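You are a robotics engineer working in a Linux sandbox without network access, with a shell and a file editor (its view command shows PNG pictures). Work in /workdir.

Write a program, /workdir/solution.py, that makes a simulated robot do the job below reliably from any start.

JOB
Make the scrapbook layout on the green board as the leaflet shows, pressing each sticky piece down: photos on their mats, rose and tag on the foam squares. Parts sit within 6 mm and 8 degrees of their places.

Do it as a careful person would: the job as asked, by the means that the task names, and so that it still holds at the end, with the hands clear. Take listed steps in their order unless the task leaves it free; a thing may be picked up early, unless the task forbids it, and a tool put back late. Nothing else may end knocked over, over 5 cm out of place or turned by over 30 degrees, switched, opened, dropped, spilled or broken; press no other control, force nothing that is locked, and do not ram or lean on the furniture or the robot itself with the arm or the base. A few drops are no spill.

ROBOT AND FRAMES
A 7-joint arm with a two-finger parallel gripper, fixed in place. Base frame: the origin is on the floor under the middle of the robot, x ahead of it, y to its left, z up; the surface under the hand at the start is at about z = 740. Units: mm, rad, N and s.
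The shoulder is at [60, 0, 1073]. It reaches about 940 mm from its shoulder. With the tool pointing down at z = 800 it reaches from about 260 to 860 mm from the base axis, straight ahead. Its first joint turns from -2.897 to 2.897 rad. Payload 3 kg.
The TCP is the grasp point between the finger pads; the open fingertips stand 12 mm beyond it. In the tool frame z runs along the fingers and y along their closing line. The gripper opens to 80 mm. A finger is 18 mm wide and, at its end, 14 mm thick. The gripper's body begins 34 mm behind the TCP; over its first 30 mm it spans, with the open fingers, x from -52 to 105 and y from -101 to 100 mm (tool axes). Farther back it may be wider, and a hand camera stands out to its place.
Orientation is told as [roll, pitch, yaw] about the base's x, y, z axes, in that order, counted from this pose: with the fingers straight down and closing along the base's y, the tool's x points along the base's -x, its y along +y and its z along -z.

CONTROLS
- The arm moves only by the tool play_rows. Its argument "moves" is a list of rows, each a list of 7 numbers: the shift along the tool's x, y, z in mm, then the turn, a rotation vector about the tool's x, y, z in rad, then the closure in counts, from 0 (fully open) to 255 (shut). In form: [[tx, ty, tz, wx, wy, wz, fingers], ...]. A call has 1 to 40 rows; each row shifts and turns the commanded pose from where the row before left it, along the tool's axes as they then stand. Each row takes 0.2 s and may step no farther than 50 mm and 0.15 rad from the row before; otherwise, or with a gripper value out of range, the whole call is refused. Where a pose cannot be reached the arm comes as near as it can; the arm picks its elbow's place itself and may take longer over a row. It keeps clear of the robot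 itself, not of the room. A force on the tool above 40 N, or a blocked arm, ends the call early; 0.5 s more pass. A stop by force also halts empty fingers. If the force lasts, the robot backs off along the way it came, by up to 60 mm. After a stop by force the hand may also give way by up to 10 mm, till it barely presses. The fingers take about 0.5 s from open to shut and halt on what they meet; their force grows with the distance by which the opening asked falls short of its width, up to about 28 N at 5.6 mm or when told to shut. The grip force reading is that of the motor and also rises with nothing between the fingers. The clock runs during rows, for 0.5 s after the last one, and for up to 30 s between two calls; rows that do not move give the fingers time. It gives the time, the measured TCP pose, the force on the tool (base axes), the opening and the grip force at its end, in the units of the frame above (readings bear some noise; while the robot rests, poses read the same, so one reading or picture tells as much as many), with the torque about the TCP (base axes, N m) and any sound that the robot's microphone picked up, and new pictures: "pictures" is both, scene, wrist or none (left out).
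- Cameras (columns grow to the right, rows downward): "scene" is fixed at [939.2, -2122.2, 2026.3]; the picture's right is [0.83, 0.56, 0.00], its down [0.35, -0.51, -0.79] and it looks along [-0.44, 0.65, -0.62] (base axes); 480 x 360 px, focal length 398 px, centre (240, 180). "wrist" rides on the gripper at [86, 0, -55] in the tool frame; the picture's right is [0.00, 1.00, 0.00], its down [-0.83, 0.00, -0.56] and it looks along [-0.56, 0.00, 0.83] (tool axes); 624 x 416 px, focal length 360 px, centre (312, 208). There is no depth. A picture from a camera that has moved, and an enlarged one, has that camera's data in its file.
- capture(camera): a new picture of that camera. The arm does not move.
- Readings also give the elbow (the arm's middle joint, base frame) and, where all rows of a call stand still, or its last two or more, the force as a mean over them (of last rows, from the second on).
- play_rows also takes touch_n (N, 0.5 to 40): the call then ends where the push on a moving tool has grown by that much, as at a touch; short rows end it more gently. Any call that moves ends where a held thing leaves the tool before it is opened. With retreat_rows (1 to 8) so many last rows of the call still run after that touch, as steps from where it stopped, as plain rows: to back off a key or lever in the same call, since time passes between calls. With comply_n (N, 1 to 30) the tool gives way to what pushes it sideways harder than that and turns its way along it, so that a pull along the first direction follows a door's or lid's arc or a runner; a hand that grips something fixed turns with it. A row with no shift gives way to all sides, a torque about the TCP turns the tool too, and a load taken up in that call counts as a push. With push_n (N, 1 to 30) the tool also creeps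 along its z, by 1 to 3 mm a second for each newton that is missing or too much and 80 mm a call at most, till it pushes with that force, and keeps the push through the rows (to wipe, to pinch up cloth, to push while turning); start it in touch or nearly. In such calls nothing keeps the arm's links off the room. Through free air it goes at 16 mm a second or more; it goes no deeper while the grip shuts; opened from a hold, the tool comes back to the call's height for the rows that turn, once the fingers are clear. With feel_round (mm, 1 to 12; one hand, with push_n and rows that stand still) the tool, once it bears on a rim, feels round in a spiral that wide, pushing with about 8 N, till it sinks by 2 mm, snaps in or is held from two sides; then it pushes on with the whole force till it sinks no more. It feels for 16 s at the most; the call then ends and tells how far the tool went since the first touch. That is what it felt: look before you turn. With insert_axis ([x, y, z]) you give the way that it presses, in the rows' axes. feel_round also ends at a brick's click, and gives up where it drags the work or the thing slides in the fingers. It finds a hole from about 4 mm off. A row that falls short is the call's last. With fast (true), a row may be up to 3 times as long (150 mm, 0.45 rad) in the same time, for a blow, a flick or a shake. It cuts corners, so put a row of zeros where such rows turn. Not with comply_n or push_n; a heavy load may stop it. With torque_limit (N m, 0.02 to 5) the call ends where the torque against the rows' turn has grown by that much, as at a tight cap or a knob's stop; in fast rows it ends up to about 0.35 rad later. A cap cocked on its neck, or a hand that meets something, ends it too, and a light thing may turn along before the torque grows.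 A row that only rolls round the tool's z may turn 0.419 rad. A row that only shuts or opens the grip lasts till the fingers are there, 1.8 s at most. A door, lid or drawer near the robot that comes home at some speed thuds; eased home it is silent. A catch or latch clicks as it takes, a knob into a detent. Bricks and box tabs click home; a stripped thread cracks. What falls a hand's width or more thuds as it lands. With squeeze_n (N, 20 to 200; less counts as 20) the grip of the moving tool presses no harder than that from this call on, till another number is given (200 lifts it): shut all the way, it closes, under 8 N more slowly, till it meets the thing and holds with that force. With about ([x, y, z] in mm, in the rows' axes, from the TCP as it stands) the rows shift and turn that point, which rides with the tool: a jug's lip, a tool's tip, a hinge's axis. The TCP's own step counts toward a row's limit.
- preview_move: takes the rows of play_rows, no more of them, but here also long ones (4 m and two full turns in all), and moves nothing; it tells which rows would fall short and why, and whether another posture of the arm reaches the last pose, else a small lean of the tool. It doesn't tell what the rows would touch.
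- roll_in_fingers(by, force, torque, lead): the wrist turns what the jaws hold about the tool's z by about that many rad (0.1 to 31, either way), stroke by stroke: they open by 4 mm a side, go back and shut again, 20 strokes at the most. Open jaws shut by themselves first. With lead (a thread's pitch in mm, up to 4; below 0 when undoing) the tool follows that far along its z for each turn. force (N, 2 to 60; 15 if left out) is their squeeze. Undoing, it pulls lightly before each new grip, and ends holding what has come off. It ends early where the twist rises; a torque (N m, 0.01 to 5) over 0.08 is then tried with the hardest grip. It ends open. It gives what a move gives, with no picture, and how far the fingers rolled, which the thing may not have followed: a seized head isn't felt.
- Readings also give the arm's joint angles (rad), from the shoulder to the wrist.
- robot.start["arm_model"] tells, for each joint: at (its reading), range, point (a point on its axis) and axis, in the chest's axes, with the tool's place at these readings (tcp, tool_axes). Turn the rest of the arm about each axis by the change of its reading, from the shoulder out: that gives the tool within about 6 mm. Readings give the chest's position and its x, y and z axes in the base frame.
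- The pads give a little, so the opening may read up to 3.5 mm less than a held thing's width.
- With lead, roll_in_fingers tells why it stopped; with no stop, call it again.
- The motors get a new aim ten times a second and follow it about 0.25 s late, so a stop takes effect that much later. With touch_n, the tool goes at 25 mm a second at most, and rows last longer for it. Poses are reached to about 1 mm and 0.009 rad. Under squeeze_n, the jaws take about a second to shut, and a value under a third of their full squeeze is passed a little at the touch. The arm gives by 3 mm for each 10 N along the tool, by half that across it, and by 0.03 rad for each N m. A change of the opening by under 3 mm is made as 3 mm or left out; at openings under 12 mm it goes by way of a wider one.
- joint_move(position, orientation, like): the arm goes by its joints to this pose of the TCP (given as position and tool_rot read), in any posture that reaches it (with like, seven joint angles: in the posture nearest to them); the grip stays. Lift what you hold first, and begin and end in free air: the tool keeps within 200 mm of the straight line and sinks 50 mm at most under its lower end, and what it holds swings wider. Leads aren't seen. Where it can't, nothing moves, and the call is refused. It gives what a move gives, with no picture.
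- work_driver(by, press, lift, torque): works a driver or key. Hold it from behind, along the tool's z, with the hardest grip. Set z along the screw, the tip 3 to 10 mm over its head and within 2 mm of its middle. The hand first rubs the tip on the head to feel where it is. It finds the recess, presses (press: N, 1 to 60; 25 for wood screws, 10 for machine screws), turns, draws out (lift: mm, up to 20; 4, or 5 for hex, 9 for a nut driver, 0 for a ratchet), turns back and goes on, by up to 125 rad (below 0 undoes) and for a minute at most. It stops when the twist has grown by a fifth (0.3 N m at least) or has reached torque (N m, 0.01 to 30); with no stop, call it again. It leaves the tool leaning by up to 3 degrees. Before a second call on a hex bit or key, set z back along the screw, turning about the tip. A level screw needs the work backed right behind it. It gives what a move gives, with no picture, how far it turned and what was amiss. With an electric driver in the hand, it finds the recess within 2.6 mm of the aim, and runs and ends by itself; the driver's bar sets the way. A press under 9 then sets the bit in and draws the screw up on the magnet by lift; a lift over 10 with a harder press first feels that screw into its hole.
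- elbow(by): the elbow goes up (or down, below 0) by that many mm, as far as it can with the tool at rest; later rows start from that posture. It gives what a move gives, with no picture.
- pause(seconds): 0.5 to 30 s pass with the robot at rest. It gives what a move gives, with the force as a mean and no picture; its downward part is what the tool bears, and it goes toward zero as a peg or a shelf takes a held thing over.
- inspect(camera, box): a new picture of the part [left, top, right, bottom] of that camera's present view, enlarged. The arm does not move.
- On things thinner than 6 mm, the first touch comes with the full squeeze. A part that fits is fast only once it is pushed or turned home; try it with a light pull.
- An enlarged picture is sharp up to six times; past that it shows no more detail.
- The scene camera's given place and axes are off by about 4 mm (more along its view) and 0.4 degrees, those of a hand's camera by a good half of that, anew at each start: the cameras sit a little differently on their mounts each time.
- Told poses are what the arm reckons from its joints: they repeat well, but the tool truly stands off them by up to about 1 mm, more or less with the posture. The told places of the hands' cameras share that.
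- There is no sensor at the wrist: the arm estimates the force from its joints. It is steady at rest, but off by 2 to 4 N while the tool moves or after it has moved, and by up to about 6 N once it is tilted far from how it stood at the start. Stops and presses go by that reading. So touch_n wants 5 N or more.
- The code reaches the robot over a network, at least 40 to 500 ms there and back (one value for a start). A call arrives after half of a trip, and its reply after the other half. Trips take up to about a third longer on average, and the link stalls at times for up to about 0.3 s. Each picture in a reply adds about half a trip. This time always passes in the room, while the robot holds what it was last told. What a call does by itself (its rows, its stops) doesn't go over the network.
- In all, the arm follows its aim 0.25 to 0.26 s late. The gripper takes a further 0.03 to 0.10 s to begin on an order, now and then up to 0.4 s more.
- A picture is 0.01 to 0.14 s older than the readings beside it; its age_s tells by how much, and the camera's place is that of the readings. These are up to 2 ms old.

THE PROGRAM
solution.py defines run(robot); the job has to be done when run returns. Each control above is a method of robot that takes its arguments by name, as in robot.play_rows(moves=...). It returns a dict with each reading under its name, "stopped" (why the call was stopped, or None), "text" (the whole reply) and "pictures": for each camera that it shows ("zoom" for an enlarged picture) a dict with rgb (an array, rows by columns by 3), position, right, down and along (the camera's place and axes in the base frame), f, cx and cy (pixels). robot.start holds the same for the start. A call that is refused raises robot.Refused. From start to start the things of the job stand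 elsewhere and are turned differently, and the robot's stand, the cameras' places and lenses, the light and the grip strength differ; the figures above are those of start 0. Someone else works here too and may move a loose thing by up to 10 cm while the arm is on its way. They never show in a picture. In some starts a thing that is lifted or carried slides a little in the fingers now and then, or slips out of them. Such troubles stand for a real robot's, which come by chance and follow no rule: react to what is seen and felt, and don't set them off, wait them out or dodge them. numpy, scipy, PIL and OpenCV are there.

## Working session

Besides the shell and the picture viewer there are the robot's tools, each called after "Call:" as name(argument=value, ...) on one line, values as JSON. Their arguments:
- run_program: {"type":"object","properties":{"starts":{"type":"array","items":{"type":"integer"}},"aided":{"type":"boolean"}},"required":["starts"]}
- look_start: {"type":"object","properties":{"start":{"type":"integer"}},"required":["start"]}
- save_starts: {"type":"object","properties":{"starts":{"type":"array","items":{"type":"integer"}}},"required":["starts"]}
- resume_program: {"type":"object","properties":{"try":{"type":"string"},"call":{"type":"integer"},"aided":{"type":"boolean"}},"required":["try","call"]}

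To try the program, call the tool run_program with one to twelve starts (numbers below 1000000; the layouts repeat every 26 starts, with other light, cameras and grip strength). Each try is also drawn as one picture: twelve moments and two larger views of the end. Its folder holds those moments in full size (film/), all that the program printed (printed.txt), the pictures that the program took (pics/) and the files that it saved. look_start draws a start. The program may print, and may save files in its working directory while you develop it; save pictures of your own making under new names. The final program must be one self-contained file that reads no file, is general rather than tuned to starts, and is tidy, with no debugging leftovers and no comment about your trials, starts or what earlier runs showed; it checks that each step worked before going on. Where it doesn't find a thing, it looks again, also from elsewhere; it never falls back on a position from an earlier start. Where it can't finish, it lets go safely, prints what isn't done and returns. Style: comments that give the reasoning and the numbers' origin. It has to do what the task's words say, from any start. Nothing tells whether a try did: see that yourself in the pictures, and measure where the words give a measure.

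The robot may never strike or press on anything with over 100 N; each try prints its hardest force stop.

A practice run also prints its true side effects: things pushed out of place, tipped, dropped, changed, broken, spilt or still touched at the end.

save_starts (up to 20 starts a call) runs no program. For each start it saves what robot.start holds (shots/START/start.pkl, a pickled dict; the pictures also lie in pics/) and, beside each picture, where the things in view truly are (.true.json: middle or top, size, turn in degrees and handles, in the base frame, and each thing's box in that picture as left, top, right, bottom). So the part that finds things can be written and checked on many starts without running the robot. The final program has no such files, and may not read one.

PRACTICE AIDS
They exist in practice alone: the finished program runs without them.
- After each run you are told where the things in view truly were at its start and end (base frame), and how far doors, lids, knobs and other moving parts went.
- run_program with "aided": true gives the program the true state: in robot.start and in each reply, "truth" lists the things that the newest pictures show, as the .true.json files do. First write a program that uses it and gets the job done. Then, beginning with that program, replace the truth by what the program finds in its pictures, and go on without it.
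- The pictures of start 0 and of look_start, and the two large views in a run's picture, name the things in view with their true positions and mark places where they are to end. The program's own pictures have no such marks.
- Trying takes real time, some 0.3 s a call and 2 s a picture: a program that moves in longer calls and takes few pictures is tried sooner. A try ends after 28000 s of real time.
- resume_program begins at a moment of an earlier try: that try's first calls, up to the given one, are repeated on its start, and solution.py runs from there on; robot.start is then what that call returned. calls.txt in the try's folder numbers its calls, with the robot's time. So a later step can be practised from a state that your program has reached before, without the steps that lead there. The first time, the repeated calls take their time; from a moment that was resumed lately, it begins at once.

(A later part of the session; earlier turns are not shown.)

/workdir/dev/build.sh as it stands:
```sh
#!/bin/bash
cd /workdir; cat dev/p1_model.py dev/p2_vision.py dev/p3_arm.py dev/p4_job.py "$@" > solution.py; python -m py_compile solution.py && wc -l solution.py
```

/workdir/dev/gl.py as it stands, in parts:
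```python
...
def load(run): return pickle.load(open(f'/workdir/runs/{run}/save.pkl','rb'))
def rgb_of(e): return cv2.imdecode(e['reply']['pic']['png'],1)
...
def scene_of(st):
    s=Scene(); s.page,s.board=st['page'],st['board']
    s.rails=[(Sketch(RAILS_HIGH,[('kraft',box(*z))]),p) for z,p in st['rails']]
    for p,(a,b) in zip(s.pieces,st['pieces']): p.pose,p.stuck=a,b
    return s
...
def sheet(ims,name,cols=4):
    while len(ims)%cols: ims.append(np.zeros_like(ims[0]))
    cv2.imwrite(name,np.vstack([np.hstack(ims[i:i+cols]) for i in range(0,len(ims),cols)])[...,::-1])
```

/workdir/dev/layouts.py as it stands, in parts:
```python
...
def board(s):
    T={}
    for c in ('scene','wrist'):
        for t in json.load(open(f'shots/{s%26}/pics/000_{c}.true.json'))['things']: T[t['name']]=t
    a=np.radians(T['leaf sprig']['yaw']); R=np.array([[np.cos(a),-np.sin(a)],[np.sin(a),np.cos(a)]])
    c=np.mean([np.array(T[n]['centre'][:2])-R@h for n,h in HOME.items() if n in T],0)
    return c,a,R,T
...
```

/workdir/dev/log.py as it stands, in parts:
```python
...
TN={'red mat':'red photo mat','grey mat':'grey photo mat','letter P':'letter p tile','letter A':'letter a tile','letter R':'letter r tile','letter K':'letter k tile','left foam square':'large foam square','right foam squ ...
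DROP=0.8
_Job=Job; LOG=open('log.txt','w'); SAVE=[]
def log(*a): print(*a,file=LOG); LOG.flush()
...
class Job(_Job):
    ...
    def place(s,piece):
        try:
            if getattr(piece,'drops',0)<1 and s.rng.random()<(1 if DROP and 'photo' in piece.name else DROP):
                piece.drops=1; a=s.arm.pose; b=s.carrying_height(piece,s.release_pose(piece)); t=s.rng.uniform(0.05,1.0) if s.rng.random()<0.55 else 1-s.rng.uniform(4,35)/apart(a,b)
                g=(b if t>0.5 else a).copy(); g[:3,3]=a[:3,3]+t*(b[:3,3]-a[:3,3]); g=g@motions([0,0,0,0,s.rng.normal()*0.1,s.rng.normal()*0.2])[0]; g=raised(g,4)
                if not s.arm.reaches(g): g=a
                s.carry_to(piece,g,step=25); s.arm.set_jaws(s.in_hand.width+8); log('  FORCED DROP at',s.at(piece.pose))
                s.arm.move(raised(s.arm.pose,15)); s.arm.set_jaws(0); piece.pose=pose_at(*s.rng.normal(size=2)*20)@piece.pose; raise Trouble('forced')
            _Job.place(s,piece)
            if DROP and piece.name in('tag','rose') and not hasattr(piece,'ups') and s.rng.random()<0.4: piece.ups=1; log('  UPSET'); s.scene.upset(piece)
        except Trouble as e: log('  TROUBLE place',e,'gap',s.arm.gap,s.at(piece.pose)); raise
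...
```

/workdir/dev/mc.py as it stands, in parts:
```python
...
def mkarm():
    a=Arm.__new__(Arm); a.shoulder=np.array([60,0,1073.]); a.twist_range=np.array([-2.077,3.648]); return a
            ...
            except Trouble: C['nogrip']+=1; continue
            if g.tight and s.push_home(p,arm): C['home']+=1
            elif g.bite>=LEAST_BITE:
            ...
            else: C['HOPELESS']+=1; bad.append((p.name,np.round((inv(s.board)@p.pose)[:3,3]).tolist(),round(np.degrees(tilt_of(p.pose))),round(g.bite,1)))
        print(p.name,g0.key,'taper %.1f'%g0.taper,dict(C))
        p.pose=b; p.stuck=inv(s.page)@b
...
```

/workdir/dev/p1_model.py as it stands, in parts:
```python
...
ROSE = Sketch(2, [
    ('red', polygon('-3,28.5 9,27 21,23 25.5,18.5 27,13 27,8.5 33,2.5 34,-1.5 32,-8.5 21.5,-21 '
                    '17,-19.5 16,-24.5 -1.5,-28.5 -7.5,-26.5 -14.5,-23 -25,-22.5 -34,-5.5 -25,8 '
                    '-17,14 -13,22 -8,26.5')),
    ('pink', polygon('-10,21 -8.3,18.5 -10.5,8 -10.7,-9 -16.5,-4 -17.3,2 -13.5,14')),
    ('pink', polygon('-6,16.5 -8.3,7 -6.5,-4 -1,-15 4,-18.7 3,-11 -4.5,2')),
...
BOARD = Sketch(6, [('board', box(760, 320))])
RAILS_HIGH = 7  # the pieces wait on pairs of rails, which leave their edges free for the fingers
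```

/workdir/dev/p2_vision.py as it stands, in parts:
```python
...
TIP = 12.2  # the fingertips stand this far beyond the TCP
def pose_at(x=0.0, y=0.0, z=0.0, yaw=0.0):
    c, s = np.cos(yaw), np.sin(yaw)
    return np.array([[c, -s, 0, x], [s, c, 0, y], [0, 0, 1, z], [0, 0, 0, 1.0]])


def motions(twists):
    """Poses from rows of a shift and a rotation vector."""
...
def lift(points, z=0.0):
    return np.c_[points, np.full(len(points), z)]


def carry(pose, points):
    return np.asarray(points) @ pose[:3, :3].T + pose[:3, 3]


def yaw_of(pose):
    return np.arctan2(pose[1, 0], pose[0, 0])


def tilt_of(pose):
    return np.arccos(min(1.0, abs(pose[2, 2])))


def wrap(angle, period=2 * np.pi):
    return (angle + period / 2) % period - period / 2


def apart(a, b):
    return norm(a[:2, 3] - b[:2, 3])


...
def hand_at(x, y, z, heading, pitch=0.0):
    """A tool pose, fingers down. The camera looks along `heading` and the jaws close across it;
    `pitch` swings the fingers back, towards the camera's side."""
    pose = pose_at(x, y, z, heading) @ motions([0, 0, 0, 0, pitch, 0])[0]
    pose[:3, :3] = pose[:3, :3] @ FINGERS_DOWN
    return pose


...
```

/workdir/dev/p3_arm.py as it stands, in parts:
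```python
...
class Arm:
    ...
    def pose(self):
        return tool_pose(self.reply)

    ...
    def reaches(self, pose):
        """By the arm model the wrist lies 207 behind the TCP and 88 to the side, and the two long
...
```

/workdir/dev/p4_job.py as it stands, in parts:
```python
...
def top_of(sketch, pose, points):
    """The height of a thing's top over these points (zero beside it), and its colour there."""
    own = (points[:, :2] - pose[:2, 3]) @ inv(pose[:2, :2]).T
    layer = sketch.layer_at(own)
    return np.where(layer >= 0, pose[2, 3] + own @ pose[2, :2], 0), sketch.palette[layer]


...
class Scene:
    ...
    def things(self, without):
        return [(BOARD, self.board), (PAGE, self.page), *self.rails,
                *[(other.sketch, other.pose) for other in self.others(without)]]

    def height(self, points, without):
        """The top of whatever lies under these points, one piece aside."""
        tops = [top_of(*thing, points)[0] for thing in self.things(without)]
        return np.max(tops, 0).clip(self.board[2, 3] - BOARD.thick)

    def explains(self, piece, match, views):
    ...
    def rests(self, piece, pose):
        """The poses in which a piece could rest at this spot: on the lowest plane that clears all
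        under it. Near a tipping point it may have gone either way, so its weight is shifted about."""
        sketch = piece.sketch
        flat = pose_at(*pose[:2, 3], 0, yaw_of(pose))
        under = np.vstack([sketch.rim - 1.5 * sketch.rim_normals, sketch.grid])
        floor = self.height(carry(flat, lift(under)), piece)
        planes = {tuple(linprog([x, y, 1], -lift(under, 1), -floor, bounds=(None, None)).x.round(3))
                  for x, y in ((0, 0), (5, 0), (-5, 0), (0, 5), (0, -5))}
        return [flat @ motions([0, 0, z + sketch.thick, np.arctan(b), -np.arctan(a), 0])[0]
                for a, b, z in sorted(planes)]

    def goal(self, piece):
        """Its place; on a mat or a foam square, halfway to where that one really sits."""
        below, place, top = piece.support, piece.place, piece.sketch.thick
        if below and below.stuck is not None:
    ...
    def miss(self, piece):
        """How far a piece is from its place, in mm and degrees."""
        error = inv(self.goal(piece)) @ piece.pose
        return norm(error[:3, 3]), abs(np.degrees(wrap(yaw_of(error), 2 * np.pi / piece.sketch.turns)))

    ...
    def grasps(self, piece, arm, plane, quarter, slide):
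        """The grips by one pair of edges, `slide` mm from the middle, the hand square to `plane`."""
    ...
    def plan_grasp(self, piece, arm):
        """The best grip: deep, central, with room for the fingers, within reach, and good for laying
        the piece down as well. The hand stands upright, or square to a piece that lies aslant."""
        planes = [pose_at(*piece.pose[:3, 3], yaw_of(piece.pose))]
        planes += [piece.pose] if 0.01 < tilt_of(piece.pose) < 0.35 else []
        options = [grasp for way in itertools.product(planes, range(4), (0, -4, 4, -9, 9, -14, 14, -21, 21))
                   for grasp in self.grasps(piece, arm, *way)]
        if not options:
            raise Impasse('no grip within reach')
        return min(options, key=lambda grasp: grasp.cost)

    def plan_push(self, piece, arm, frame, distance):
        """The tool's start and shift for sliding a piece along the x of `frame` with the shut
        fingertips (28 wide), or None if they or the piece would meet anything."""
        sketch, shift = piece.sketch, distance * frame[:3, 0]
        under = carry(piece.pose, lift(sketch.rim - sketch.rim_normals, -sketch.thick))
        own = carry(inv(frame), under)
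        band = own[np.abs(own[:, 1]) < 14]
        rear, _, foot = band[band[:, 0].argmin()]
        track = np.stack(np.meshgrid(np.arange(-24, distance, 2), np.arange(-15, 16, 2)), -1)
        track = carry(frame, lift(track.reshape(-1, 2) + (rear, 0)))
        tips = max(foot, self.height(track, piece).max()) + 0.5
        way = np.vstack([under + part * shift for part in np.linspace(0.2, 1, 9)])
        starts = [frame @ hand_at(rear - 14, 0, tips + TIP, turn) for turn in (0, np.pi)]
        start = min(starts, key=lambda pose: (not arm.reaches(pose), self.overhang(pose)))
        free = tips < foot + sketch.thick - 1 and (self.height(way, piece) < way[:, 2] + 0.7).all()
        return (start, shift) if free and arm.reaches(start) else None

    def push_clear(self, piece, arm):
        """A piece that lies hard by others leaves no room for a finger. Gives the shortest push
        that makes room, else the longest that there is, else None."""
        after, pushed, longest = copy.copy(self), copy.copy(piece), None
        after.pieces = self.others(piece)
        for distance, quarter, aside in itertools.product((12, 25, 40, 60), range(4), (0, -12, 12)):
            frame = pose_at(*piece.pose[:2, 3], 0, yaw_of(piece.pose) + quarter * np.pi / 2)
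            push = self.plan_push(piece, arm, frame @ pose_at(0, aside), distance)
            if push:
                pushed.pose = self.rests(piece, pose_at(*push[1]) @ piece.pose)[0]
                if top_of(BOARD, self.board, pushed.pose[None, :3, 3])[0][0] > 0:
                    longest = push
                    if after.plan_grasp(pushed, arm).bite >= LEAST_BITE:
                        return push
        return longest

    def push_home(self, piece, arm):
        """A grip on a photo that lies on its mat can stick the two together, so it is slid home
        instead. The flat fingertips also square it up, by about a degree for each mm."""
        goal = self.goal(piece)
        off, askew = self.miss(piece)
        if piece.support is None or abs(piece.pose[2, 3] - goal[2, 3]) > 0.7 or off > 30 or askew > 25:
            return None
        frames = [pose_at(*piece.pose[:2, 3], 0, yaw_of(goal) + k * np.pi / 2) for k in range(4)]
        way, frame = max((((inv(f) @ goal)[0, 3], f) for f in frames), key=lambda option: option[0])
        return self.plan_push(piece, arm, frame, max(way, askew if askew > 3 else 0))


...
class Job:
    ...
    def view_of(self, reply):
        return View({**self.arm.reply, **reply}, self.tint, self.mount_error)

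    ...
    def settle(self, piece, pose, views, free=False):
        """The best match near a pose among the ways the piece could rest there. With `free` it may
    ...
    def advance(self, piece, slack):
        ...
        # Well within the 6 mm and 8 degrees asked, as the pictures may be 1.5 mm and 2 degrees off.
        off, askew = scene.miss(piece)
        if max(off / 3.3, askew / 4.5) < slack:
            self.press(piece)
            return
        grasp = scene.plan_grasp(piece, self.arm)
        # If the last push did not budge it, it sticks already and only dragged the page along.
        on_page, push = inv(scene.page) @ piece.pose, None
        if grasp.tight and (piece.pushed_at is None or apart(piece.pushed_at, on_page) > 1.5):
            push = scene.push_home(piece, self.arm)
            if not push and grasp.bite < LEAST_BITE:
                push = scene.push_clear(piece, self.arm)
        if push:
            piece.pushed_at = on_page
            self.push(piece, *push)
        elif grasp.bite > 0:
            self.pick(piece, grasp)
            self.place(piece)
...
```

```bash
cd /workdir && cp dev/p4_job.py dev/p4_job_030.py && python - <<'E'
p='dev/p4_job.py'; s=open(p).read()
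def rep(a,b):
    global s
    assert s.count(a)==1,a
    s=s.replace(a,b)
rep("""        options = [grasp for way in itertools.product(planes, range(4), (0, -4, 4, -9, 9, -14, 14, -21, 21))
                   for grasp in self.grasps(piece, arm, *way)]
""","""        slides = [0] + [side * by for by in (4, 9, 14, 21, 28, 33) for side in (-1, 1)]
        options = [grasp for way in itertools.product(planes, range(4), slides)
                   for grasp in self.grasps(piece, arm, *way)]
""")
rep('''        """A grip on a photo that lies on its mat can stick the two together, so it is slid home
        instead. The flat fingertips also square it up, by about a degree for each mm."""
        goal = self.goal(piece)
        off, askew = self.miss(piece)
        if piece.support is None or abs(piece.pose[2, 3] - goal[2, 3]) > 0.7 or off > 30 or askew > 25:
            return None
''','''        """A grip on a piece that lies on its mat or foam can stick the two together, so it is slid
        home instead. The flat fingertips also square a straight edge, by about a degree per mm."""
        goal = self.goal(piece)
        off, askew = self.miss(piece)
        lies_on_it = piece.support and abs(piece.pose[2, 3] - goal[2, 3]) < 0.7 and off < 30
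        if not lies_on_it or askew > (4.5 if piece.sketch is ROSE else 25):
            return None
''')
rep("""        if grasp.tight and (piece.pushed_at is None or apart(piece.pushed_at, on_page) > 1.5):
""","""        if piece.pushed_at is None or apart(piece.pushed_at, on_page) > 1.5:
""")
open(p,'w').write(s)
E
sed -i "s/print(p.name,g0.key,'taper %.1f'%g0.taper,dict(C))/print(p.name,g0.key,dict(C))/; s/if g.tight and s.push_home/if s.push_home/" dev/mc.py
(time python dev/mc.py 030_start512 40) 2>&1 | tail -20; grep -n "^grey" -A14 runs/030_start512/log.txt | cut -c1-200 | head -50
```

```text
red mat (1, 0) {'tight': 28, 'free': 12}
grey mat (0, 4) {'free': 7, 'push': 2, 'tight': 31}
lake photo (1, 0) {'near': 9, 'free': 10, 'tight': 17, 'home': 4}
azalea photo (0, 0) {'tight': 35, 'home': 4, 'near': 1}
leaf sprig (0, 0) {'near': 9, 'tight': 24, 'free': 7}
letter P (0, 0) {'free': 8, 'tight': 24, 'near': 7, 'push': 1}
letter A (0, 0) {'tight': 39, 'free': 1}
letter R (1, 0) {'tight': 40}
letter K (0, 0) {'tight': 37, 'free': 3}
left foam square (1, -4) {'tight': 31, 'free': 8, 'near': 1}
right foam square (0, 0) {'tight': 29, 'free': 10, 'near': 1}
tag (0, 0) {'tight': 29, 'near': 2, 'free': 7, 'home': 2}
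rose (1, 0) {'tight': 29, 'near': 4, 'free': 6, 'home': 1}
[]

real	1m36.150s
user	1m34.569s
sys	0m0.187s
19:grey mat
20-  see grey mat True q 0.90 c 0.87 e 0.94 s 0.85 [-330.5 88.2 9.0 0.1] err [0.6 -0.1 -0.1] yaw -0.2 tilt 0/0 v [17]
21-  pick (0, 0) bite 4.0+0.0 w 58.0 open 70.0 tight False lean 0.10 [] t 112.5
22-  FORCED DROP at [-285.8 69.5 29.4 -3.0]
23-  TROUBLE place forced gap 0.0 [-315.0 74.3 29.4 -3.0]
24-  HUNT grey mat
25-    page False e 0.00 s 0.00 [0.6 0.6 1.5 -0.1] err [1.0 0.4 -0.4] yaw -0.4 tilt 0/0
26-  see grey mat True q 0.93 c 0.94 e 0.93 s 2.00 [-285.2 69.4 5.6 -3.2] err [-0.4 -0.1 -0.5] yaw -0.5 tilt 7/7 v [20, 21]
27-  PUSH [-300.3 15.1 19.7 -93.2] [3.4 59.9 0.0]
28-  HUNT grey mat
29-    page False e 0.00 s 0.00 [0.6 0.6 1.5 -0.1] err [1.0 0.4 -0.4] yaw -0.4 tilt 0/0
30-  see grey mat True q 0.72 c 0.84 e 0.62 s 2.00 [-280.7 75.4 6.6 -12.4] err [0.3 -1.2 4.5] yaw -1.7 tilt 8/0 v [24, 25]
31-lake photo
32-  see lake photo True q 0.82 c 0.71 e 0.94 s 1.00 [-324.4 -111.0 9.0 0.2] err [0.0 0.1 -0.1] yaw -0.0 tilt 0/0 v [27]
33-  pick (1, 0) bite 4.0+0.0 w 50.0 open 62.0 tight False lean 0.00 [] t 170.1
--
47:grey mat
48-  HUNT grey mat
49-    page True e 0.83 s 0.05 [-2.0 1.1 1.5 -0.0] err [-0.2 0.9 -0.4] yaw -0.3 tilt 0/0
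50-  see grey mat True q 0.83 c 0.87 e 0.79 s 2.00 [-280.2 76.2 2.1 -11.2] err [0.6 -0.4 -0.0] yaw -0.4 tilt 1/0 v [38, 39]
51-leaf sprig
52-  see leaf sprig True q 0.80 c 0.71 e 0.90 s 1.00 [239.7 -19.0 9.0 0.7] err [-0.4 -0.5 -0.1] yaw 0.4 tilt 0/0 v [41]
53-  pick (0, 0) bite 4.0+0.0 w 43.7 open 55.7 tight False lean 0.00 [] t 250.8
54-  FORCED DROP at [-63.2 -84.7 27.6 -4.7]
55-  TROUBLE place forced gap 0.0 [-97.1 -74.3 27.6 -4.7]
56-  HUNT leaf sprig
57-    page True e 0.85 s 0.24 [-1.1 -0.9 1.5 -0.1] err [0.7 -1.0 -0.4] yaw -0.4 tilt 0/0
58-  see leaf sprig True q 0.78 c 0.84 e 0.73 s 2.00 [-63.3 -85.4 3.5 -4.2] err [-0.4 0.3 0.4] yaw 0.5 tilt 0/0 v [44, 45]
59-    page True e 0.97 s 0.18 [-1.1 -0.9 1.5 -0.1] err [0.7 -1.1 -0.4] yaw -0.4 tilt 0/0
60-  press miss [1.4 4.1] t 276.1
61-    F [0.7 -3.6 13.2] d [-0.1 0.8 -0.1]
--
184:grey mat
185-  HUNT grey mat
186-    page True e 0.92 s 0.05 [-4.0 3.8 1.5 0.7] err [-0.8 -0.6 -0.4] yaw 0.4 tilt 0/0
187-  see grey mat True q 0.83 c 0.87 e 0.79 s 2.00 [-280.2 76.4 2.3 -10.8] err [0.6 -0.1 0.2] yaw -0.1 tilt 1/0 v [139, 140]
188-azalea photo
189:grey mat
190-  HUNT grey mat
191-    page False e 0.00 s 0.00 [-4.0 3.8 1.5 0.7] err [-0.8 -0.6 -0.4] yaw 0.4 tilt 0/0
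192-  see grey mat True q 0.83 c 0.86 e 0.80 s 2.00 [-280.1 76.7 2.1 -10.4] err [0.6 0.2 -0.0] yaw 0.4 tilt 1/0 v [143, 144]
193-PAGE before [-4.0 3.8 1.5 0.7]
194-    page True e 0.81 s 0.34 [-3.7 3.6 1.5 0.7] err [-0.5 -0.8 -0.4] yaw 0.4 tilt 0/0
195-    page True e 0.80 s 0.35 [-0.2 0.8 1.5 0.2] err [-0.5 -0.0 -0.4] yaw -0.1 tilt 0/0
196-    page True e 0.78 s 0.44 [-0.5 0.9 1.5 0.0] err [-0.8 0.0 -0.4] yaw -0.2 tilt 0/0
197-END red ma 0.7/1, grey m 310.7/-11, lake p 0.8/-1, azalea 267.1/0, leaf s 1.2/-5, P 1.9/0, A 1.5/0, R 1.3/0, K 0.3/0, left f unseen, right  unseen, tag 0.9/0, rose 0.7/0
198-PAGE [-0.5 0.9 1.5 0.0] t 847.2
199-cpu 57.13111009
```

```bash
cd /workdir && cat > dev/g6.py <<'E'
exec(open('/workdir/dev/mc.py').read().split("if __name__")[0])
S=load('030_start512'); arm=mkarm(); ims=[]
for e in S:
    if e['kind']=='believes' and e['piece']=='grey mat' and len(e['views'])==2:
        s=scene_of(e['state']); p=s.pieces[1]; p.pose=e['pose']; g=s.plan_grasp(p,arm)
        print(e['views'],g.key,'bite %.1f'%g.bite,g.tight,[o.name for o in g.near],s.push_clear(p,arm) is not None,np.degrees(tilt_of(g.tool)).round())
        ims.append(rgb_of(S[e['views'][-1]]))
sheet(ims[:4],'/workdir/dev/o.png',2)
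E
python dev/g6.py
```

```text
[20, 21] (0, -28) bite 1.7 True [] True 0.0
[24, 25] (0, 0) bite -1.0 True [] False 8.0
[38, 39] (0, -33) bite -4.5 True [] False 1.0
[139, 140] (0, -33) bite -4.1 True [] False 1.0
[143, 144] (0, -33) bite -4.5 True [] False 1.0
```

View /workdir/dev/o.png

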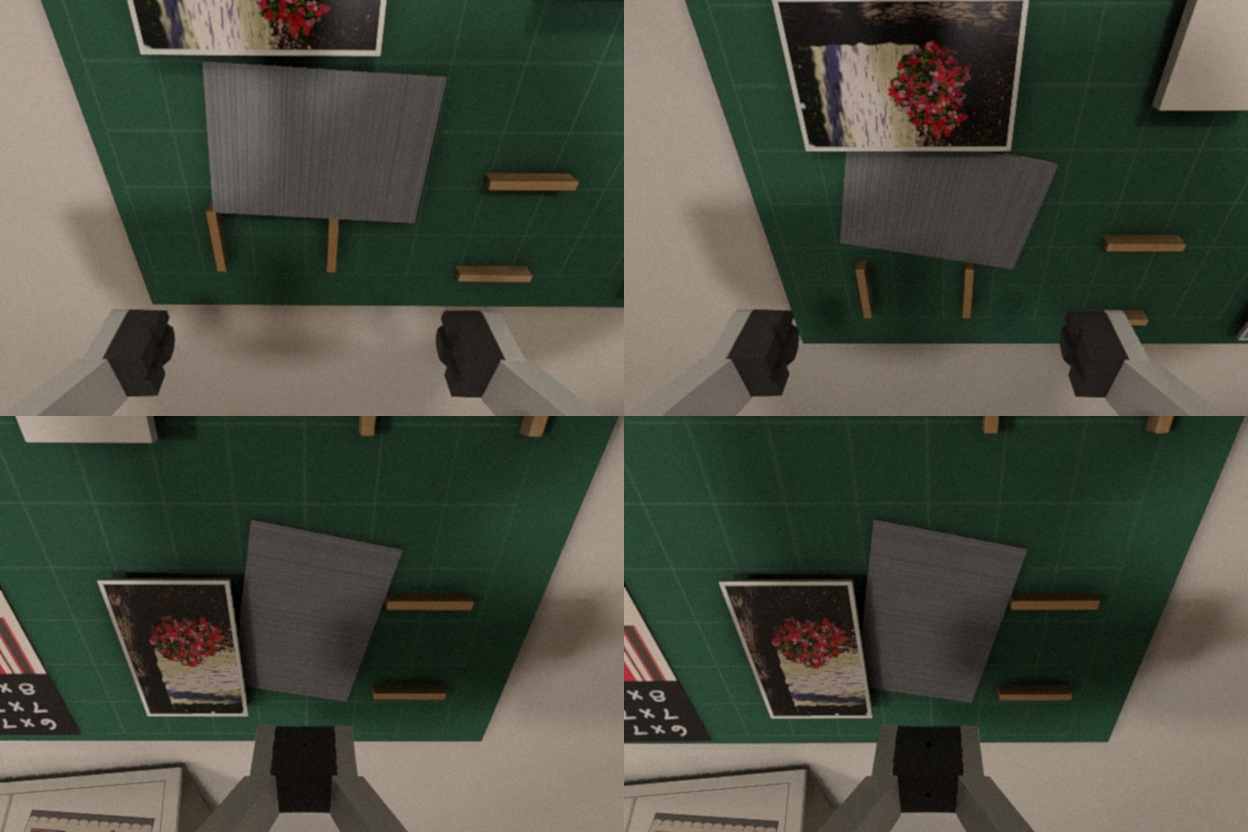

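```bash
cd /workdir && python - <<'E'
p='dev/p4_job.py'; s=open(p).read()
def rep(a,b):
    global s
    assert s.count(a)==1,a
    s=s.replace(a,b)
rep('''    def height(self, points, without):
        """The top of whatever lies under these points, one piece aside."""
        tops = [top_of(*thing, points)[0] for thing in self.things(without)]
        return np.max(tops, 0).clip(self.board[2, 3] - BOARD.thick)
''','''    def height(self, points, without, beneath=np.inf):
        """The top of whatever lies at these points, one piece aside, and what is wholly above the
        height `beneath`: a thin piece can slide in under one that waits on its rails."""
        tops = [top_of(sketch, pose, points)[0] for sketch, pose in self.things(without)
                if pose[2, 3] - sketch.thick < beneath]
        return np.max(tops, 0).clip(self.board[2, 3] - BOARD.thick)
''')
rep('''        under it. Near a tipping point it may have gone either way, so its weight is shifted about."""
        sketch = piece.sketch
        flat = pose_at(*pose[:2, 3], 0, yaw_of(pose))
        under = np.vstack([sketch.rim - 1.5 * sketch.rim_normals, sketch.grid])
        floor = self.height(carry(flat, lift(under)), piece)
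        planes = {tuple(linprog([x, y, 1], -lift(under, 1), -floor, bounds=(None, None)).x.round(3))
                  for x, y in ((0, 0), (5, 0), (-5, 0), (0, 5), (0, -5))}
        return [flat @ motions([0, 0, z + sketch.thick, np.arctan(b), -np.arctan(a), 0])[0]
                for a, b, z in sorted(planes)]
''','''        under it. Near a tipping point it may have gone either way, so its weight is shifted about.
        Those nearest in height to the given pose come first."""
        sketch = piece.sketch
        flat = pose_at(*pose[:2, 3], 0, yaw_of(pose))
        under = np.vstack([sketch.rim - 1.5 * sketch.rim_normals, sketch.grid])
        floors = {tuple(-self.height(carry(flat, lift(under)), piece, beneath))
                  for beneath in (np.inf, self.board[2, 3] + RAILS_HIGH - 1)}
        planes = {tuple(linprog([x, y, 1], -lift(under, 1), floor, bounds=(None, None)).x.round(3))
                  for x, y in ((0, 0), (5, 0), (-5, 0), (0, 5), (0, -5)) for floor in floors}
        poses = [flat @ motions([0, 0, z + sketch.thick, np.arctan(b), -np.arctan(a), 0])[0]
                 for a, b, z in planes]
        return sorted(poses, key=lambda rest: abs(rest[2, 3] - pose[2, 3]))
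''')
rep('''        free = tips < foot + sketch.thick - 1 and (self.height(way, piece) < way[:, 2] + 0.7).all()
        return (start, shift) if free and arm.reaches(start) else None
''','''        free = (self.height(way, piece, way[:, 2].max() + sketch.thick + 1) < way[:, 2] + 0.7).all()
        return (start, shift) if free and tips < foot + sketch.thick - 1 and arm.reaches(start) else None
''')
rep('''        for distance, quarter, aside in itertools.product((12, 25, 40, 60), range(4), (0, -12, 12)):
            frame = pose_at(*piece.pose[:2, 3], 0, yaw_of(piece.pose) + quarter * np.pi / 2)
            push = self.plan_push(piece, arm, frame @ pose_at(0, aside), distance)
''','''        yaws = [yaw_of(axes) + k * np.pi / 2 for axes in (piece.pose, self.board) for k in range(4)]
        for distance, yaw, aside in itertools.product((12, 25, 40, 60), yaws, (0, -12, 12)):
            frame = pose_at(*piece.pose[:2, 3], 0, yaw) @ pose_at(0, aside)
            push = self.plan_push(piece, arm, frame, distance)
''')
open(p,'w').write(s)
E
cat > dev/g6.py <<'E'
exec(open('/workdir/dev/mc.py').read().split("if __name__")[0])
S=load('030_start512'); arm=mkarm(); ims=[]
for e in S:
    if e['kind']=='believes' and e['piece']=='grey mat' and len(e['views'])==2:
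        s=scene_of(e['state']); p=s.pieces[1]
        J=Job.__new__(Job); J.scene=s; V=[view_of(S[i]) for i in e['views']]
        m=J.settle(p,e['pose'],V,free=True); p.pose=m.pose; g=s.plan_grasp(p,arm); t=time.time(); pu=s.push_clear(p,arm)
        print(e['views'],(inv(s.board)@m.pose)[:3,3].round(1),'q %.2f'%m.quality,g.key,'bite %.1f'%g.bite,g.tight,[o.name for o in g.near],pu and (s.board[:3,:3].T@pu[1]).round(1),'%.1f s'%(time.time()-t))
E
python dev/g6.py
```

```text
[20, 21] [-285.2   69.4    5.6] q 0.93 (0, -28) bite 1.7 True [] [ 0. 60.  0.] 6.7 s
[24, 25] [-280.5   76.5    2. ] q 0.83 (0, -33) bite -5.3 True [] None 0.3 s
[38, 39] [-280.5   76.3    2. ] q 0.83 (0, -33) bite -5.3 True [] None 0.3 s
[139, 140] [-280.5   76.5    2. ] q 0.82 (0, -33) bite -5.3 True [] None 0.4 s
[143, 144] [-280.3   76.3    2. ] q 0.82 (0, -33) bite -5.3 True [] None 0.4 s
```

```bash
cd /workdir && cat > dev/g7.py <<'E'
exec(open('/workdir/dev/mc.py').read().split("if __name__")[0])
S=load('030_start512'); arm=mkarm()
e=[e for e in S if e['kind']=='believes' and e['piece']=='grey mat' and e['views']==[38,39]][0]
s=scene_of(e['state']); p=s.pieces[1]; J=Job.__new__(Job); J.scene=s; V=[view_of(S[i]) for i in e['views']]
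p.pose=J.settle(p,e['pose'],V,free=True).pose
B=inv(s.board)
for k,r in s.rails:
    q=(B@r)[:3,3]
    if abs(q[0]+280)<120: print('rail',k.size,q.round(1),np.degrees(yaw_of(B@r)).round())
print((B@s.pieces[3].pose)[:3,3])
for yaw in [yaw_of(a)+k*np.pi/2 for a in(p.pose,s.board) for k in range(4)]:
  for aside in (0,-12,12):
    distance=25; frame=pose_at(*p.pose[:2,3],0,yaw)@pose_at(0,aside); piece=p; self=s
    sketch, shift = piece.sketch, distance * frame[:3, 0]
    under = carry(piece.pose, lift(sketch.rim - sketch.rim_normals, -sketch.thick))
    own = carry(inv(frame), under); band = own[np.abs(own[:, 1]) < 14]; rear, _, foot = band[band[:, 0].argmin()]
    track = np.stack(np.meshgrid(np.arange(-24, distance, 2), np.arange(-15, 16, 2)), -1)
    track = carry(frame, lift(track.reshape(-1, 2) + (rear, 0)))
    tips = max(foot, self.height(track, piece).max()) + 0.5
    way = np.vstack([under + part * shift for part in np.linspace(0.2, 1, 9)])
    starts = [frame @ hand_at(rear - 14, 0, tips + TIP, turn) for turn in (0, np.pi)]
    bad=self.height(way, piece, way[:, 2].max() + sketch.thick + 1) >= way[:, 2] + 0.7
    print('%.0f'%np.degrees(wrap(yaw-yaw_of(s.board))),aside,'tips %.1f'%(tips-foot),'blocked',bad.sum(),[arm.reaches(x) for x in starts])
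E
python dev/g7.py
```

```text
rail [ 6.  24.8] [-226.9  -16.     7. ] -0.0
rail [ 6.  24.8] [-203.3  -16.     7. ] -0.0
rail [ 6.  36.8] [-329.3   63.     7. ] 90.0
rail [ 6.  36.8] [-329.6  115.1    7. ] 90.0
rail [ 6. 32.] [-349.  -111.4    7. ] 0.0
rail [ 6. 32.] [-301.9 -111.3    7. ] 0.0
rail [ 6.  36.8] [-350.8  -16.     7. ] 0.0
rail [ 6.  36.8] [-298.7  -15.5    7. ] 0.0
rail [ 6.  36.2] [-241.6 -105.7    7. ] 0.0
rail [ 6.  36.2] [-199.5 -105.5    7. ] 0.0
rail [ 6. 32.] [-225.1   64.6    7. ] 90.0
rail [ 6. 32.] [-225.3  111.7    7. ] 90.0
[-225.21223065   88.16269765    9.        ]
-11 0 tips 0.5 blocked 38 [np.False_, np.False_]
-11 -12 tips 7.5 blocked 38 [np.False_, np.True_]
-11 12 tips 7.5 blocked 38 [np.False_, np.False_]
79 0 tips 0.5 blocked 18 [np.True_, np.True_]
79 -12 tips 0.5 blocked 18 [np.True_, np.True_]
79 12 tips 7.5 blocked 18 [np.True_, np.True_]
169 0 tips 9.5 blocked 33 [np.True_, np.False_]
169 -12 tips 9.5 blocked 33 [np.True_, np.False_]
169 12 tips 9.5 blocked 33 [np.True_, np.False_]
-101 0 tips 0.5 blocked 18 [np.False_, np.False_]
-101 -12 tips 0.5 blocked 18 [np.False_, np.False_]
-101 12 tips 9.5 blocked 18 [np.False_, np.False_]
0 0 tips 7.5 blocked 58 [np.False_, np.True_]
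0 -12 tips 7.5 blocked 58 [np.False_, np.True_]
0 12 tips 0.5 blocked 58 [np.False_, np.False_]
90 0 tips 0.5 blocked 21 [np.True_, np.True_]
90 -12 tips 0.5 blocked 21 [np.True_, np.True_]
90 12 tips 0.5 blocked 21 [np.True_, np.True_]
-180 0 tips 9.5 blocked 31 [np.True_, np.False_]
-180 -12 tips 9.5 blocked 31 [np.True_, np.False_]
-180 12 tips 9.5 blocked 31 [np.True_, np.False_]
-90 0 tips 0.5 blocked 1 [np.False_, np.False_]
-90 -12 tips 0.5 blocked 1 [np.False_, np.False_]
-90 12 tips 0.5 blocked 1 [np.False_, np.False_]
```

```bash
cd /workdir && python - <<'E'
p='dev/log.py'; s=open(p).read()
s=s.replace("DROP=0.8","DROP=0.6")
s=s.replace("(1 if DROP and 'photo' in piece.name else DROP)","(1 if DROP and piece.name in('tag','rose') else DROP)")
s=s.replace("                g=(b if t>0.5","                if piece.name in('tag','rose'): t=1-s.rng.uniform(4,16)/apart(a,b)\n                g=(b if t>0.5")
s='\n'.join(l for l in s.split('\n') if 'UPSET' not in l)
open(p,'w').write(s)
E
dev/build.sh dev/log.py; cat dev/sum.sh
```

```text
1437 solution.py
#!/bin/bash
for d in "$@"; do echo "== $d: $(cat $d/printed.txt | head -5 | cut -c1-300)"; awk '/^[a-z]/&&!/^(page|cal|stock|cpu)/{if(o!="")print n": "o; n=$0;o=""} /FORCED/{o=o"D "} /TROUBLE place/&&!/forced/{o=o"SLIP "} /TROUBLE pick/{o=o"x("$3$5$6$7") "} /TROUBLE press/{o=o"PRESS("$6" "$9") "} /PUSH/{o=o"PUSH "} /UPSET/{o=o"UPSET "} /HUNT/{o=o"h "} /see .* False/{o=o"- "} /ALONG/{o=o"A"substr($2,1,1)" "} /page False/{o=o"pg? "} /^  pick/&&/tight True/{o=o"t "} /^(END|PAGE|cpu)/{if(o!="")print n": "o;o="";print substr($0,1,220)}' $d/log.txt | sed 's/thefingers//g' | tr '\n' '|' | sed 's/left f unseen, right  unseen, //; s/|cpu.*//'; echo; done | sed 's/All pieces are pressed down on their places./OK/'
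```

Call:
run_program(starts=[717,718,719,720,721,722], aided=true)

```text
start 717: the program ran to its end; ended at 1065 s after 754 calls; force stops 0; side effects: none; picture: runs/031_start717/film.png
truly, at the start (base frame, mm): grey photo mat middle [134.0, 742.0, 754.0], turned -45.0 degrees; azalea photo middle [209.0, 668.0, 754.0], turned -45.0 degrees; red photo mat middle [64.0, 665.0, 754.0], turned -45.0 degrees; lake photo middle [-4.0, 598.0, 754.0], turned -45.0 degrees; large foam square middle [141.0, 587.0, 755.0], turned -45.0 degrees; large foam square middle [375.0, 212.0, 755.0], turned -45.0 degrees; chipboard rose middle [74.0, 527.0, 754.0], turned -45.0 degrees; journaling tag middle [470.0, 152.0, 754.0], turned -45.0 degrees; leaf sprig middle [460.0, 262.0, 754.0], turned -45.0 degrees; letter a tile middle [527.0, 385.0, 754.0], turned -45.0 degrees; letter r tile middle [559.0, 226.0, 754.0], turned -45.0 degrees
truly, at the end (base frame, mm): grey photo mat middle [275.0, 408.0, 749.0], turned -45.0 degrees; azalea photo middle [274.0, 408.0, 750.0], turned -45.0 degrees; red photo mat middle [314.0, 320.0, 748.0], turned -44.0 degrees; lake photo middle [314.0, 320.0, 750.0], turned -45.0 degrees; large foam square middle [89.0, 529.0, 754.0], turned -34.0 degrees; chipboard rose middle [75.0, 527.0, 757.0], turned -44.0 degrees; journaling tag middle [352.0, 360.0, 753.0], turned -44.0 degrees; leaf sprig middle [200.0, 427.0, 748.0], turned -45.0 degrees; letter p tile middle [331.0, 478.0, 749.0], turned -45.0 degrees; letter a tile middle [362.0, 447.0, 749.0], turned -45.0 degrees; letter r tile middle [392.0, 418.0, 749.0], turned -44.0 degrees; letter k tile middle [422.0, 387.0, 749.0], turned -46.0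 degrees; facing page middle [304.0, 445.0, 747.0], turned -45.0 degrees; green project board middle [304.0, 446.0, 746.0], turned -45.0 degrees; scrapbook layout leaflet middle [453.0, 711.0, 873.0], turned -48.0 degrees
Not done: left foam square (not found), rose (the left foam square is not down)

start 718: the program ran to its end; ended at 1092 s after 669 calls; force stops 0; side effects: none; picture: runs/031_start718/film.png
truly, at the start (base frame, mm): grey photo mat middle [240.0, 778.0, 754.0], turned -45.0 degrees; azalea photo middle [315.0, 704.0, 754.0], turned -45.0 degrees; red photo mat middle [170.0, 700.0, 754.0], turned -45.0 degrees; lake photo middle [103.0, 633.0, 754.0], turned -45.0 degrees; large foam square middle [247.0, 622.0, 755.0], turned -45.0 degrees; chipboard rose middle [180.0, 562.0, 754.0], turned -45.0 degrees; journaling tag middle [576.0, 187.0, 754.0], turned -45.0 degrees; leaf sprig middle [566.0, 297.0, 754.0], turned -45.0 degrees; letter a tile middle [633.0, 421.0, 754.0], turned -45.0 degrees; letter r tile middle [665.0, 262.0, 754.0], turned -45.0 degrees; letter k tile middle [681.0, 373.0, 754.0], turned -45.0 degrees
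truly, at the end (base frame, mm): grey photo mat middle [383.0, 443.0, 748.0], turned -44.0 degrees; azalea photo middle [382.0, 444.0, 750.0], turned -44.0 degrees; red photo mat middle [421.0, 355.0, 748.0], turned -45.0 degrees; lake photo middle [421.0, 355.0, 750.0], turned -44.0 degrees; large foam square middle [189.0, 556.0, 754.0], turned -144.0 degrees; chipboard rose middle [180.0, 563.0, 757.0], turned -44.0 degrees; journaling tag middle [459.0, 395.0, 753.0], turned -44.0 degrees; leaf sprig middle [306.0, 460.0, 748.0], turned -45.0 degrees; letter p tile middle [438.0, 512.0, 749.0], turned -45.0 degrees; letter a tile middle [468.0, 482.0, 749.0], turned -44.0 degrees; letter r tile middle [497.0, 453.0, 749.0], turned -43.0 degrees; letter k tile middle [529.0, 423.0, 749.0], turned -45.0 degrees; facing page middle [410.0, 479.0, 747.0], turned -44.0 degrees; green project board middle [410.0, 481.0, 746.0], turned -45.0 degrees; scrapbook layout leaflet middle [663.0, 669.0, 873.0], turned -47.0 degrees
Not done: left foam square (not found), rose (the left foam square is not down)

start 719: the program ran to its end; ended at 1046 s after 607 calls; force stops 0; side effects: none; picture: runs/031_start719/film.png
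truly, at the start (base frame, mm): grey photo mat middle [240.0, 778.0, 754.0], turned -45.0 degrees; azalea photo middle [315.0, 704.0, 754.0], turned -45.0 degrees; red photo mat middle [170.0, 700.0, 754.0], turned -45.0 degrees; lake photo middle [103.0, 633.0, 754.0], turned -45.0 degrees; large foam square middle [247.0, 622.0, 755.0], turned -45.0 degrees; chipboard rose middle [180.0, 562.0, 754.0], turned -45.0 degrees; journaling tag middle [576.0, 187.0, 754.0], turned -45.0 degrees; leaf sprig middle [566.0, 297.0, 754.0], turned -45.0 degrees; facing page middle [410.0, 481.0, 747.0], turned -45.0 degrees; green project board middle [410.0, 481.0, 746.0], turned -45.0 degrees
truly, at the end (base frame, mm): grey photo mat middle [382.0, 447.0, 748.0], turned -45.0 degrees; azalea photo middle [379.0, 448.0, 750.0], turned -45.0 degrees; red photo mat middle [419.0, 356.0, 748.0], turned -45.0 degrees; lake photo middle [419.0, 357.0, 750.0], turned -45.0 degrees; chipboard rose middle [364.0, 506.0, 753.0], turned -45.0 degrees; journaling tag middle [461.0, 393.0, 754.0], turned -45.0 degrees; leaf sprig middle [306.0, 464.0, 748.0], turned -46.0 degrees; letter p tile middle [438.0, 515.0, 749.0], turned -46.0 degrees; letter a tile middle [466.0, 484.0, 749.0], turned -44.0 degrees; letter r tile middle [498.0, 454.0, 749.0], turned -45.0 degrees; letter k tile middle [529.0, 423.0, 749.0], turned -45.0 degrees; facing page middle [410.0, 481.0, 747.0], turned -45.0 degrees; green project board middle [410.0, 480.0, 746.0], turned -45.0 degrees; scrapbook layout leaflet middle [674.0, 662.0, 873.0], turned -47.0 degrees
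All pieces are pressed down on their places.

start 720: the program ran to its end; ended at 1575 s after 932 calls; force stops 0; side effects: none; picture: runs/031_start720/film.png
truly, at the start (base frame, mm): grey photo mat middle [240.0, 778.0, 754.0], turned -45.0 degrees; red photo mat middle [170.0, 700.0, 754.0], turned -45.0 degrees; lake photo middle [103.0, 633.0, 754.0], turned -45.0 degrees; large foam square middle [481.0, 247.0, 755.0], turned -45.0 degrees; journaling tag middle [576.0, 187.0, 754.0], turned -45.0 degrees; leaf sprig middle [566.0, 297.0, 754.0], turned -45.0 degrees; letter p tile middle [728.0, 325.0, 754.0], turned -45.0 degrees; letter a tile middle [633.0, 421.0, 754.0], turned -45.0 degrees; letter r tile middle [665.0, 262.0, 754.0], turned -45.0 degrees; letter k tile middle [681.0, 373.0, 754.0], turned -45.0 degrees
truly, at the end (base frame, mm): grey photo mat middle [385.0, 444.0, 748.0], turned -44.0 degrees; azalea photo middle [385.0, 444.0, 750.0], turned -44.0 degrees; red photo mat middle [423.0, 354.0, 748.0], turned -45.0 degrees; lake photo middle [422.0, 353.0, 750.0], turned -44.0 degrees; large foam square middle [191.0, 556.0, 755.0], turned -62.0 degrees; chipboard rose middle [180.0, 563.0, 757.0], turned -44.0 degrees; journaling tag middle [460.0, 396.0, 753.0], turned -43.0 degrees; leaf sprig middle [307.0, 461.0, 748.0], turned -45.0 degrees; letter p tile middle [439.0, 513.0, 749.0], turned -44.0 degrees; letter a tile middle [468.0, 483.0, 749.0], turned -45.0 degrees; letter r tile middle [500.0, 454.0, 749.0], turned -44.0 degrees; letter k tile middle [530.0, 423.0, 749.0], turned -44.0 degrees; facing page middle [412.0, 479.0, 747.0], turned -44.0 degrees; green project board middle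 [410.0, 481.0, 746.0], turned -45.0 degrees; scrapbook layout leaflet middle [624.0, 706.0, 873.0], turned -37.0 degrees
Not done: left foam square (not found), rose (the left foam square is not down)

start 721: the program ran to its end; ended at 777 s after 483 calls; force stops 0; side effects: none; picture: runs/031_start721/film.png
truly, at the start (base frame, mm): grey photo mat middle [670.0, 530.0, 754.0], turned -90.0 degrees; azalea photo middle [670.0, 425.0, 754.0], turned -90.0 degrees; red photo mat middle [565.0, 525.0, 754.0], turned -90.0 degrees; lake photo middle [470.0, 525.0, 754.0], turned -90.0 degrees; large foam square middle [565.0, 415.0, 755.0], turned -90.0 degrees; large foam square middle [465.0, -15.0, 755.0], turned -90.0 degrees; chipboard rose middle [475.0, 420.0, 754.0], turned -90.0 degrees; journaling tag middle [490.0, -125.0, 754.0], turned -90.0 degrees; leaf sprig middle [560.0, -40.0, 754.0], turned -90.0 degrees; letter p tile middle [695.0, -135.0, 754.0], turned -90.0 degrees; letter a tile middle [695.0, 0.0, 754.0], turned -90.0 degrees; letter r tile middle [605.0, -135.0, 754.0], turned -90.0 degrees; letter k tile middle [695.0, -68.0, 754.0], turned -90.0 degrees; facing page middle [580.0, 200.0, 747.0], turned -90.0 degrees; green project board middle [580.0, 200.0, 746.0], turned -90.0 degrees
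truly, at the end (base frame, mm): grey photo mat middle [536.0, 195.0, 748.0], turned -90.0 degrees; azalea photo middle [536.0, 195.0, 750.0], turned -90.0 degrees; red photo mat middle [499.0, 106.0, 748.0], turned -90.0 degrees; lake photo middle [499.0, 106.0, 750.0], turned -90.0 degrees; chipboard rose middle [563.0, 250.0, 753.0], turned -90.0 degrees; journaling tag middle [553.0, 106.0, 753.0], turned -90.0 degrees; leaf sprig middle [495.0, 263.0, 748.0], turned -90.0 degrees; letter p tile middle [623.0, 205.0, 749.0], turned -90.0 degrees; letter a tile middle [622.0, 163.0, 749.0], turned -89.0 degrees; letter r tile middle [623.0, 120.0, 749.0], turned -89.0 degrees; letter k tile middle [622.0, 76.0, 749.0], turned -90.0 degrees; facing page middle [580.0, 201.0, 747.0], turned -90.0 degrees; green project board middle [580.0, 200.0, 746.0], turned -90.0 degrees; scrapbook layout leaflet middle [913.0, 261.0, 873.0], turned -79.0 degrees
All pieces are pressed down on their places.

start 722: the program ran to its end; ended at 1170 s after 632 calls; force stops 0; side effects: none; picture: runs/031_start722/film.png
truly, at the start (base frame, mm): large foam square middle [375.0, 283.0, 755.0], turned -45.0 degrees; journaling tag middle [470.0, 223.0, 754.0], turned -45.0 degrees; leaf sprig middle [460.0, 332.0, 754.0], turned -45.0 degrees; letter p tile middle [622.0, 361.0, 754.0], turned -45.0 degrees; letter a tile middle [527.0, 456.0, 754.0], turned -45.0 degrees; letter r tile middle [559.0, 297.0, 754.0], turned -45.0 degrees; letter k tile middle [575.0, 408.0, 754.0], turned -45.0 degrees; facing page middle [304.0, 516.0, 747.0], turned -45.0 degrees; green project board middle [304.0, 516.0, 746.0], turned -45.0 degrees
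truly, at the end (base frame, mm): grey photo mat middle [277.0, 484.0, 748.0], turned -45.0 degrees; azalea photo middle [278.0, 484.0, 750.0], turned -45.0 degrees; red photo mat middle [313.0, 395.0, 748.0], turned -45.0 degrees; lake photo middle [313.0, 395.0, 752.0], turned -46.0 degrees; large foam square middle [258.0, 544.0, 750.0], turned -45.0 degrees; chipboard rose middle [328.0, 377.0, 750.0], turned -50.0 degrees; journaling tag middle [352.0, 433.0, 754.0], turned -45.0 degrees; leaf sprig middle [202.0, 503.0, 748.0], turned -46.0 degrees; letter p tile middle [332.0, 552.0, 749.0], turned -45.0 degrees; letter a tile middle [363.0, 522.0, 749.0], turned -46.0 degrees; letter r tile middle [392.0, 491.0, 749.0], turned -45.0 degrees; letter k tile middle [423.0, 460.0, 749.0], turned -45.0 degrees; facing page middle [305.0, 519.0, 747.0], turned -45.0 degrees; green project board middle [305.0, 517.0, 746.0], turned -45.0 degrees; scrapbook layout leaflet middle [523.0, 752.0, 873.0], turned -34.0 degrees
Not done: rose (not found)
```

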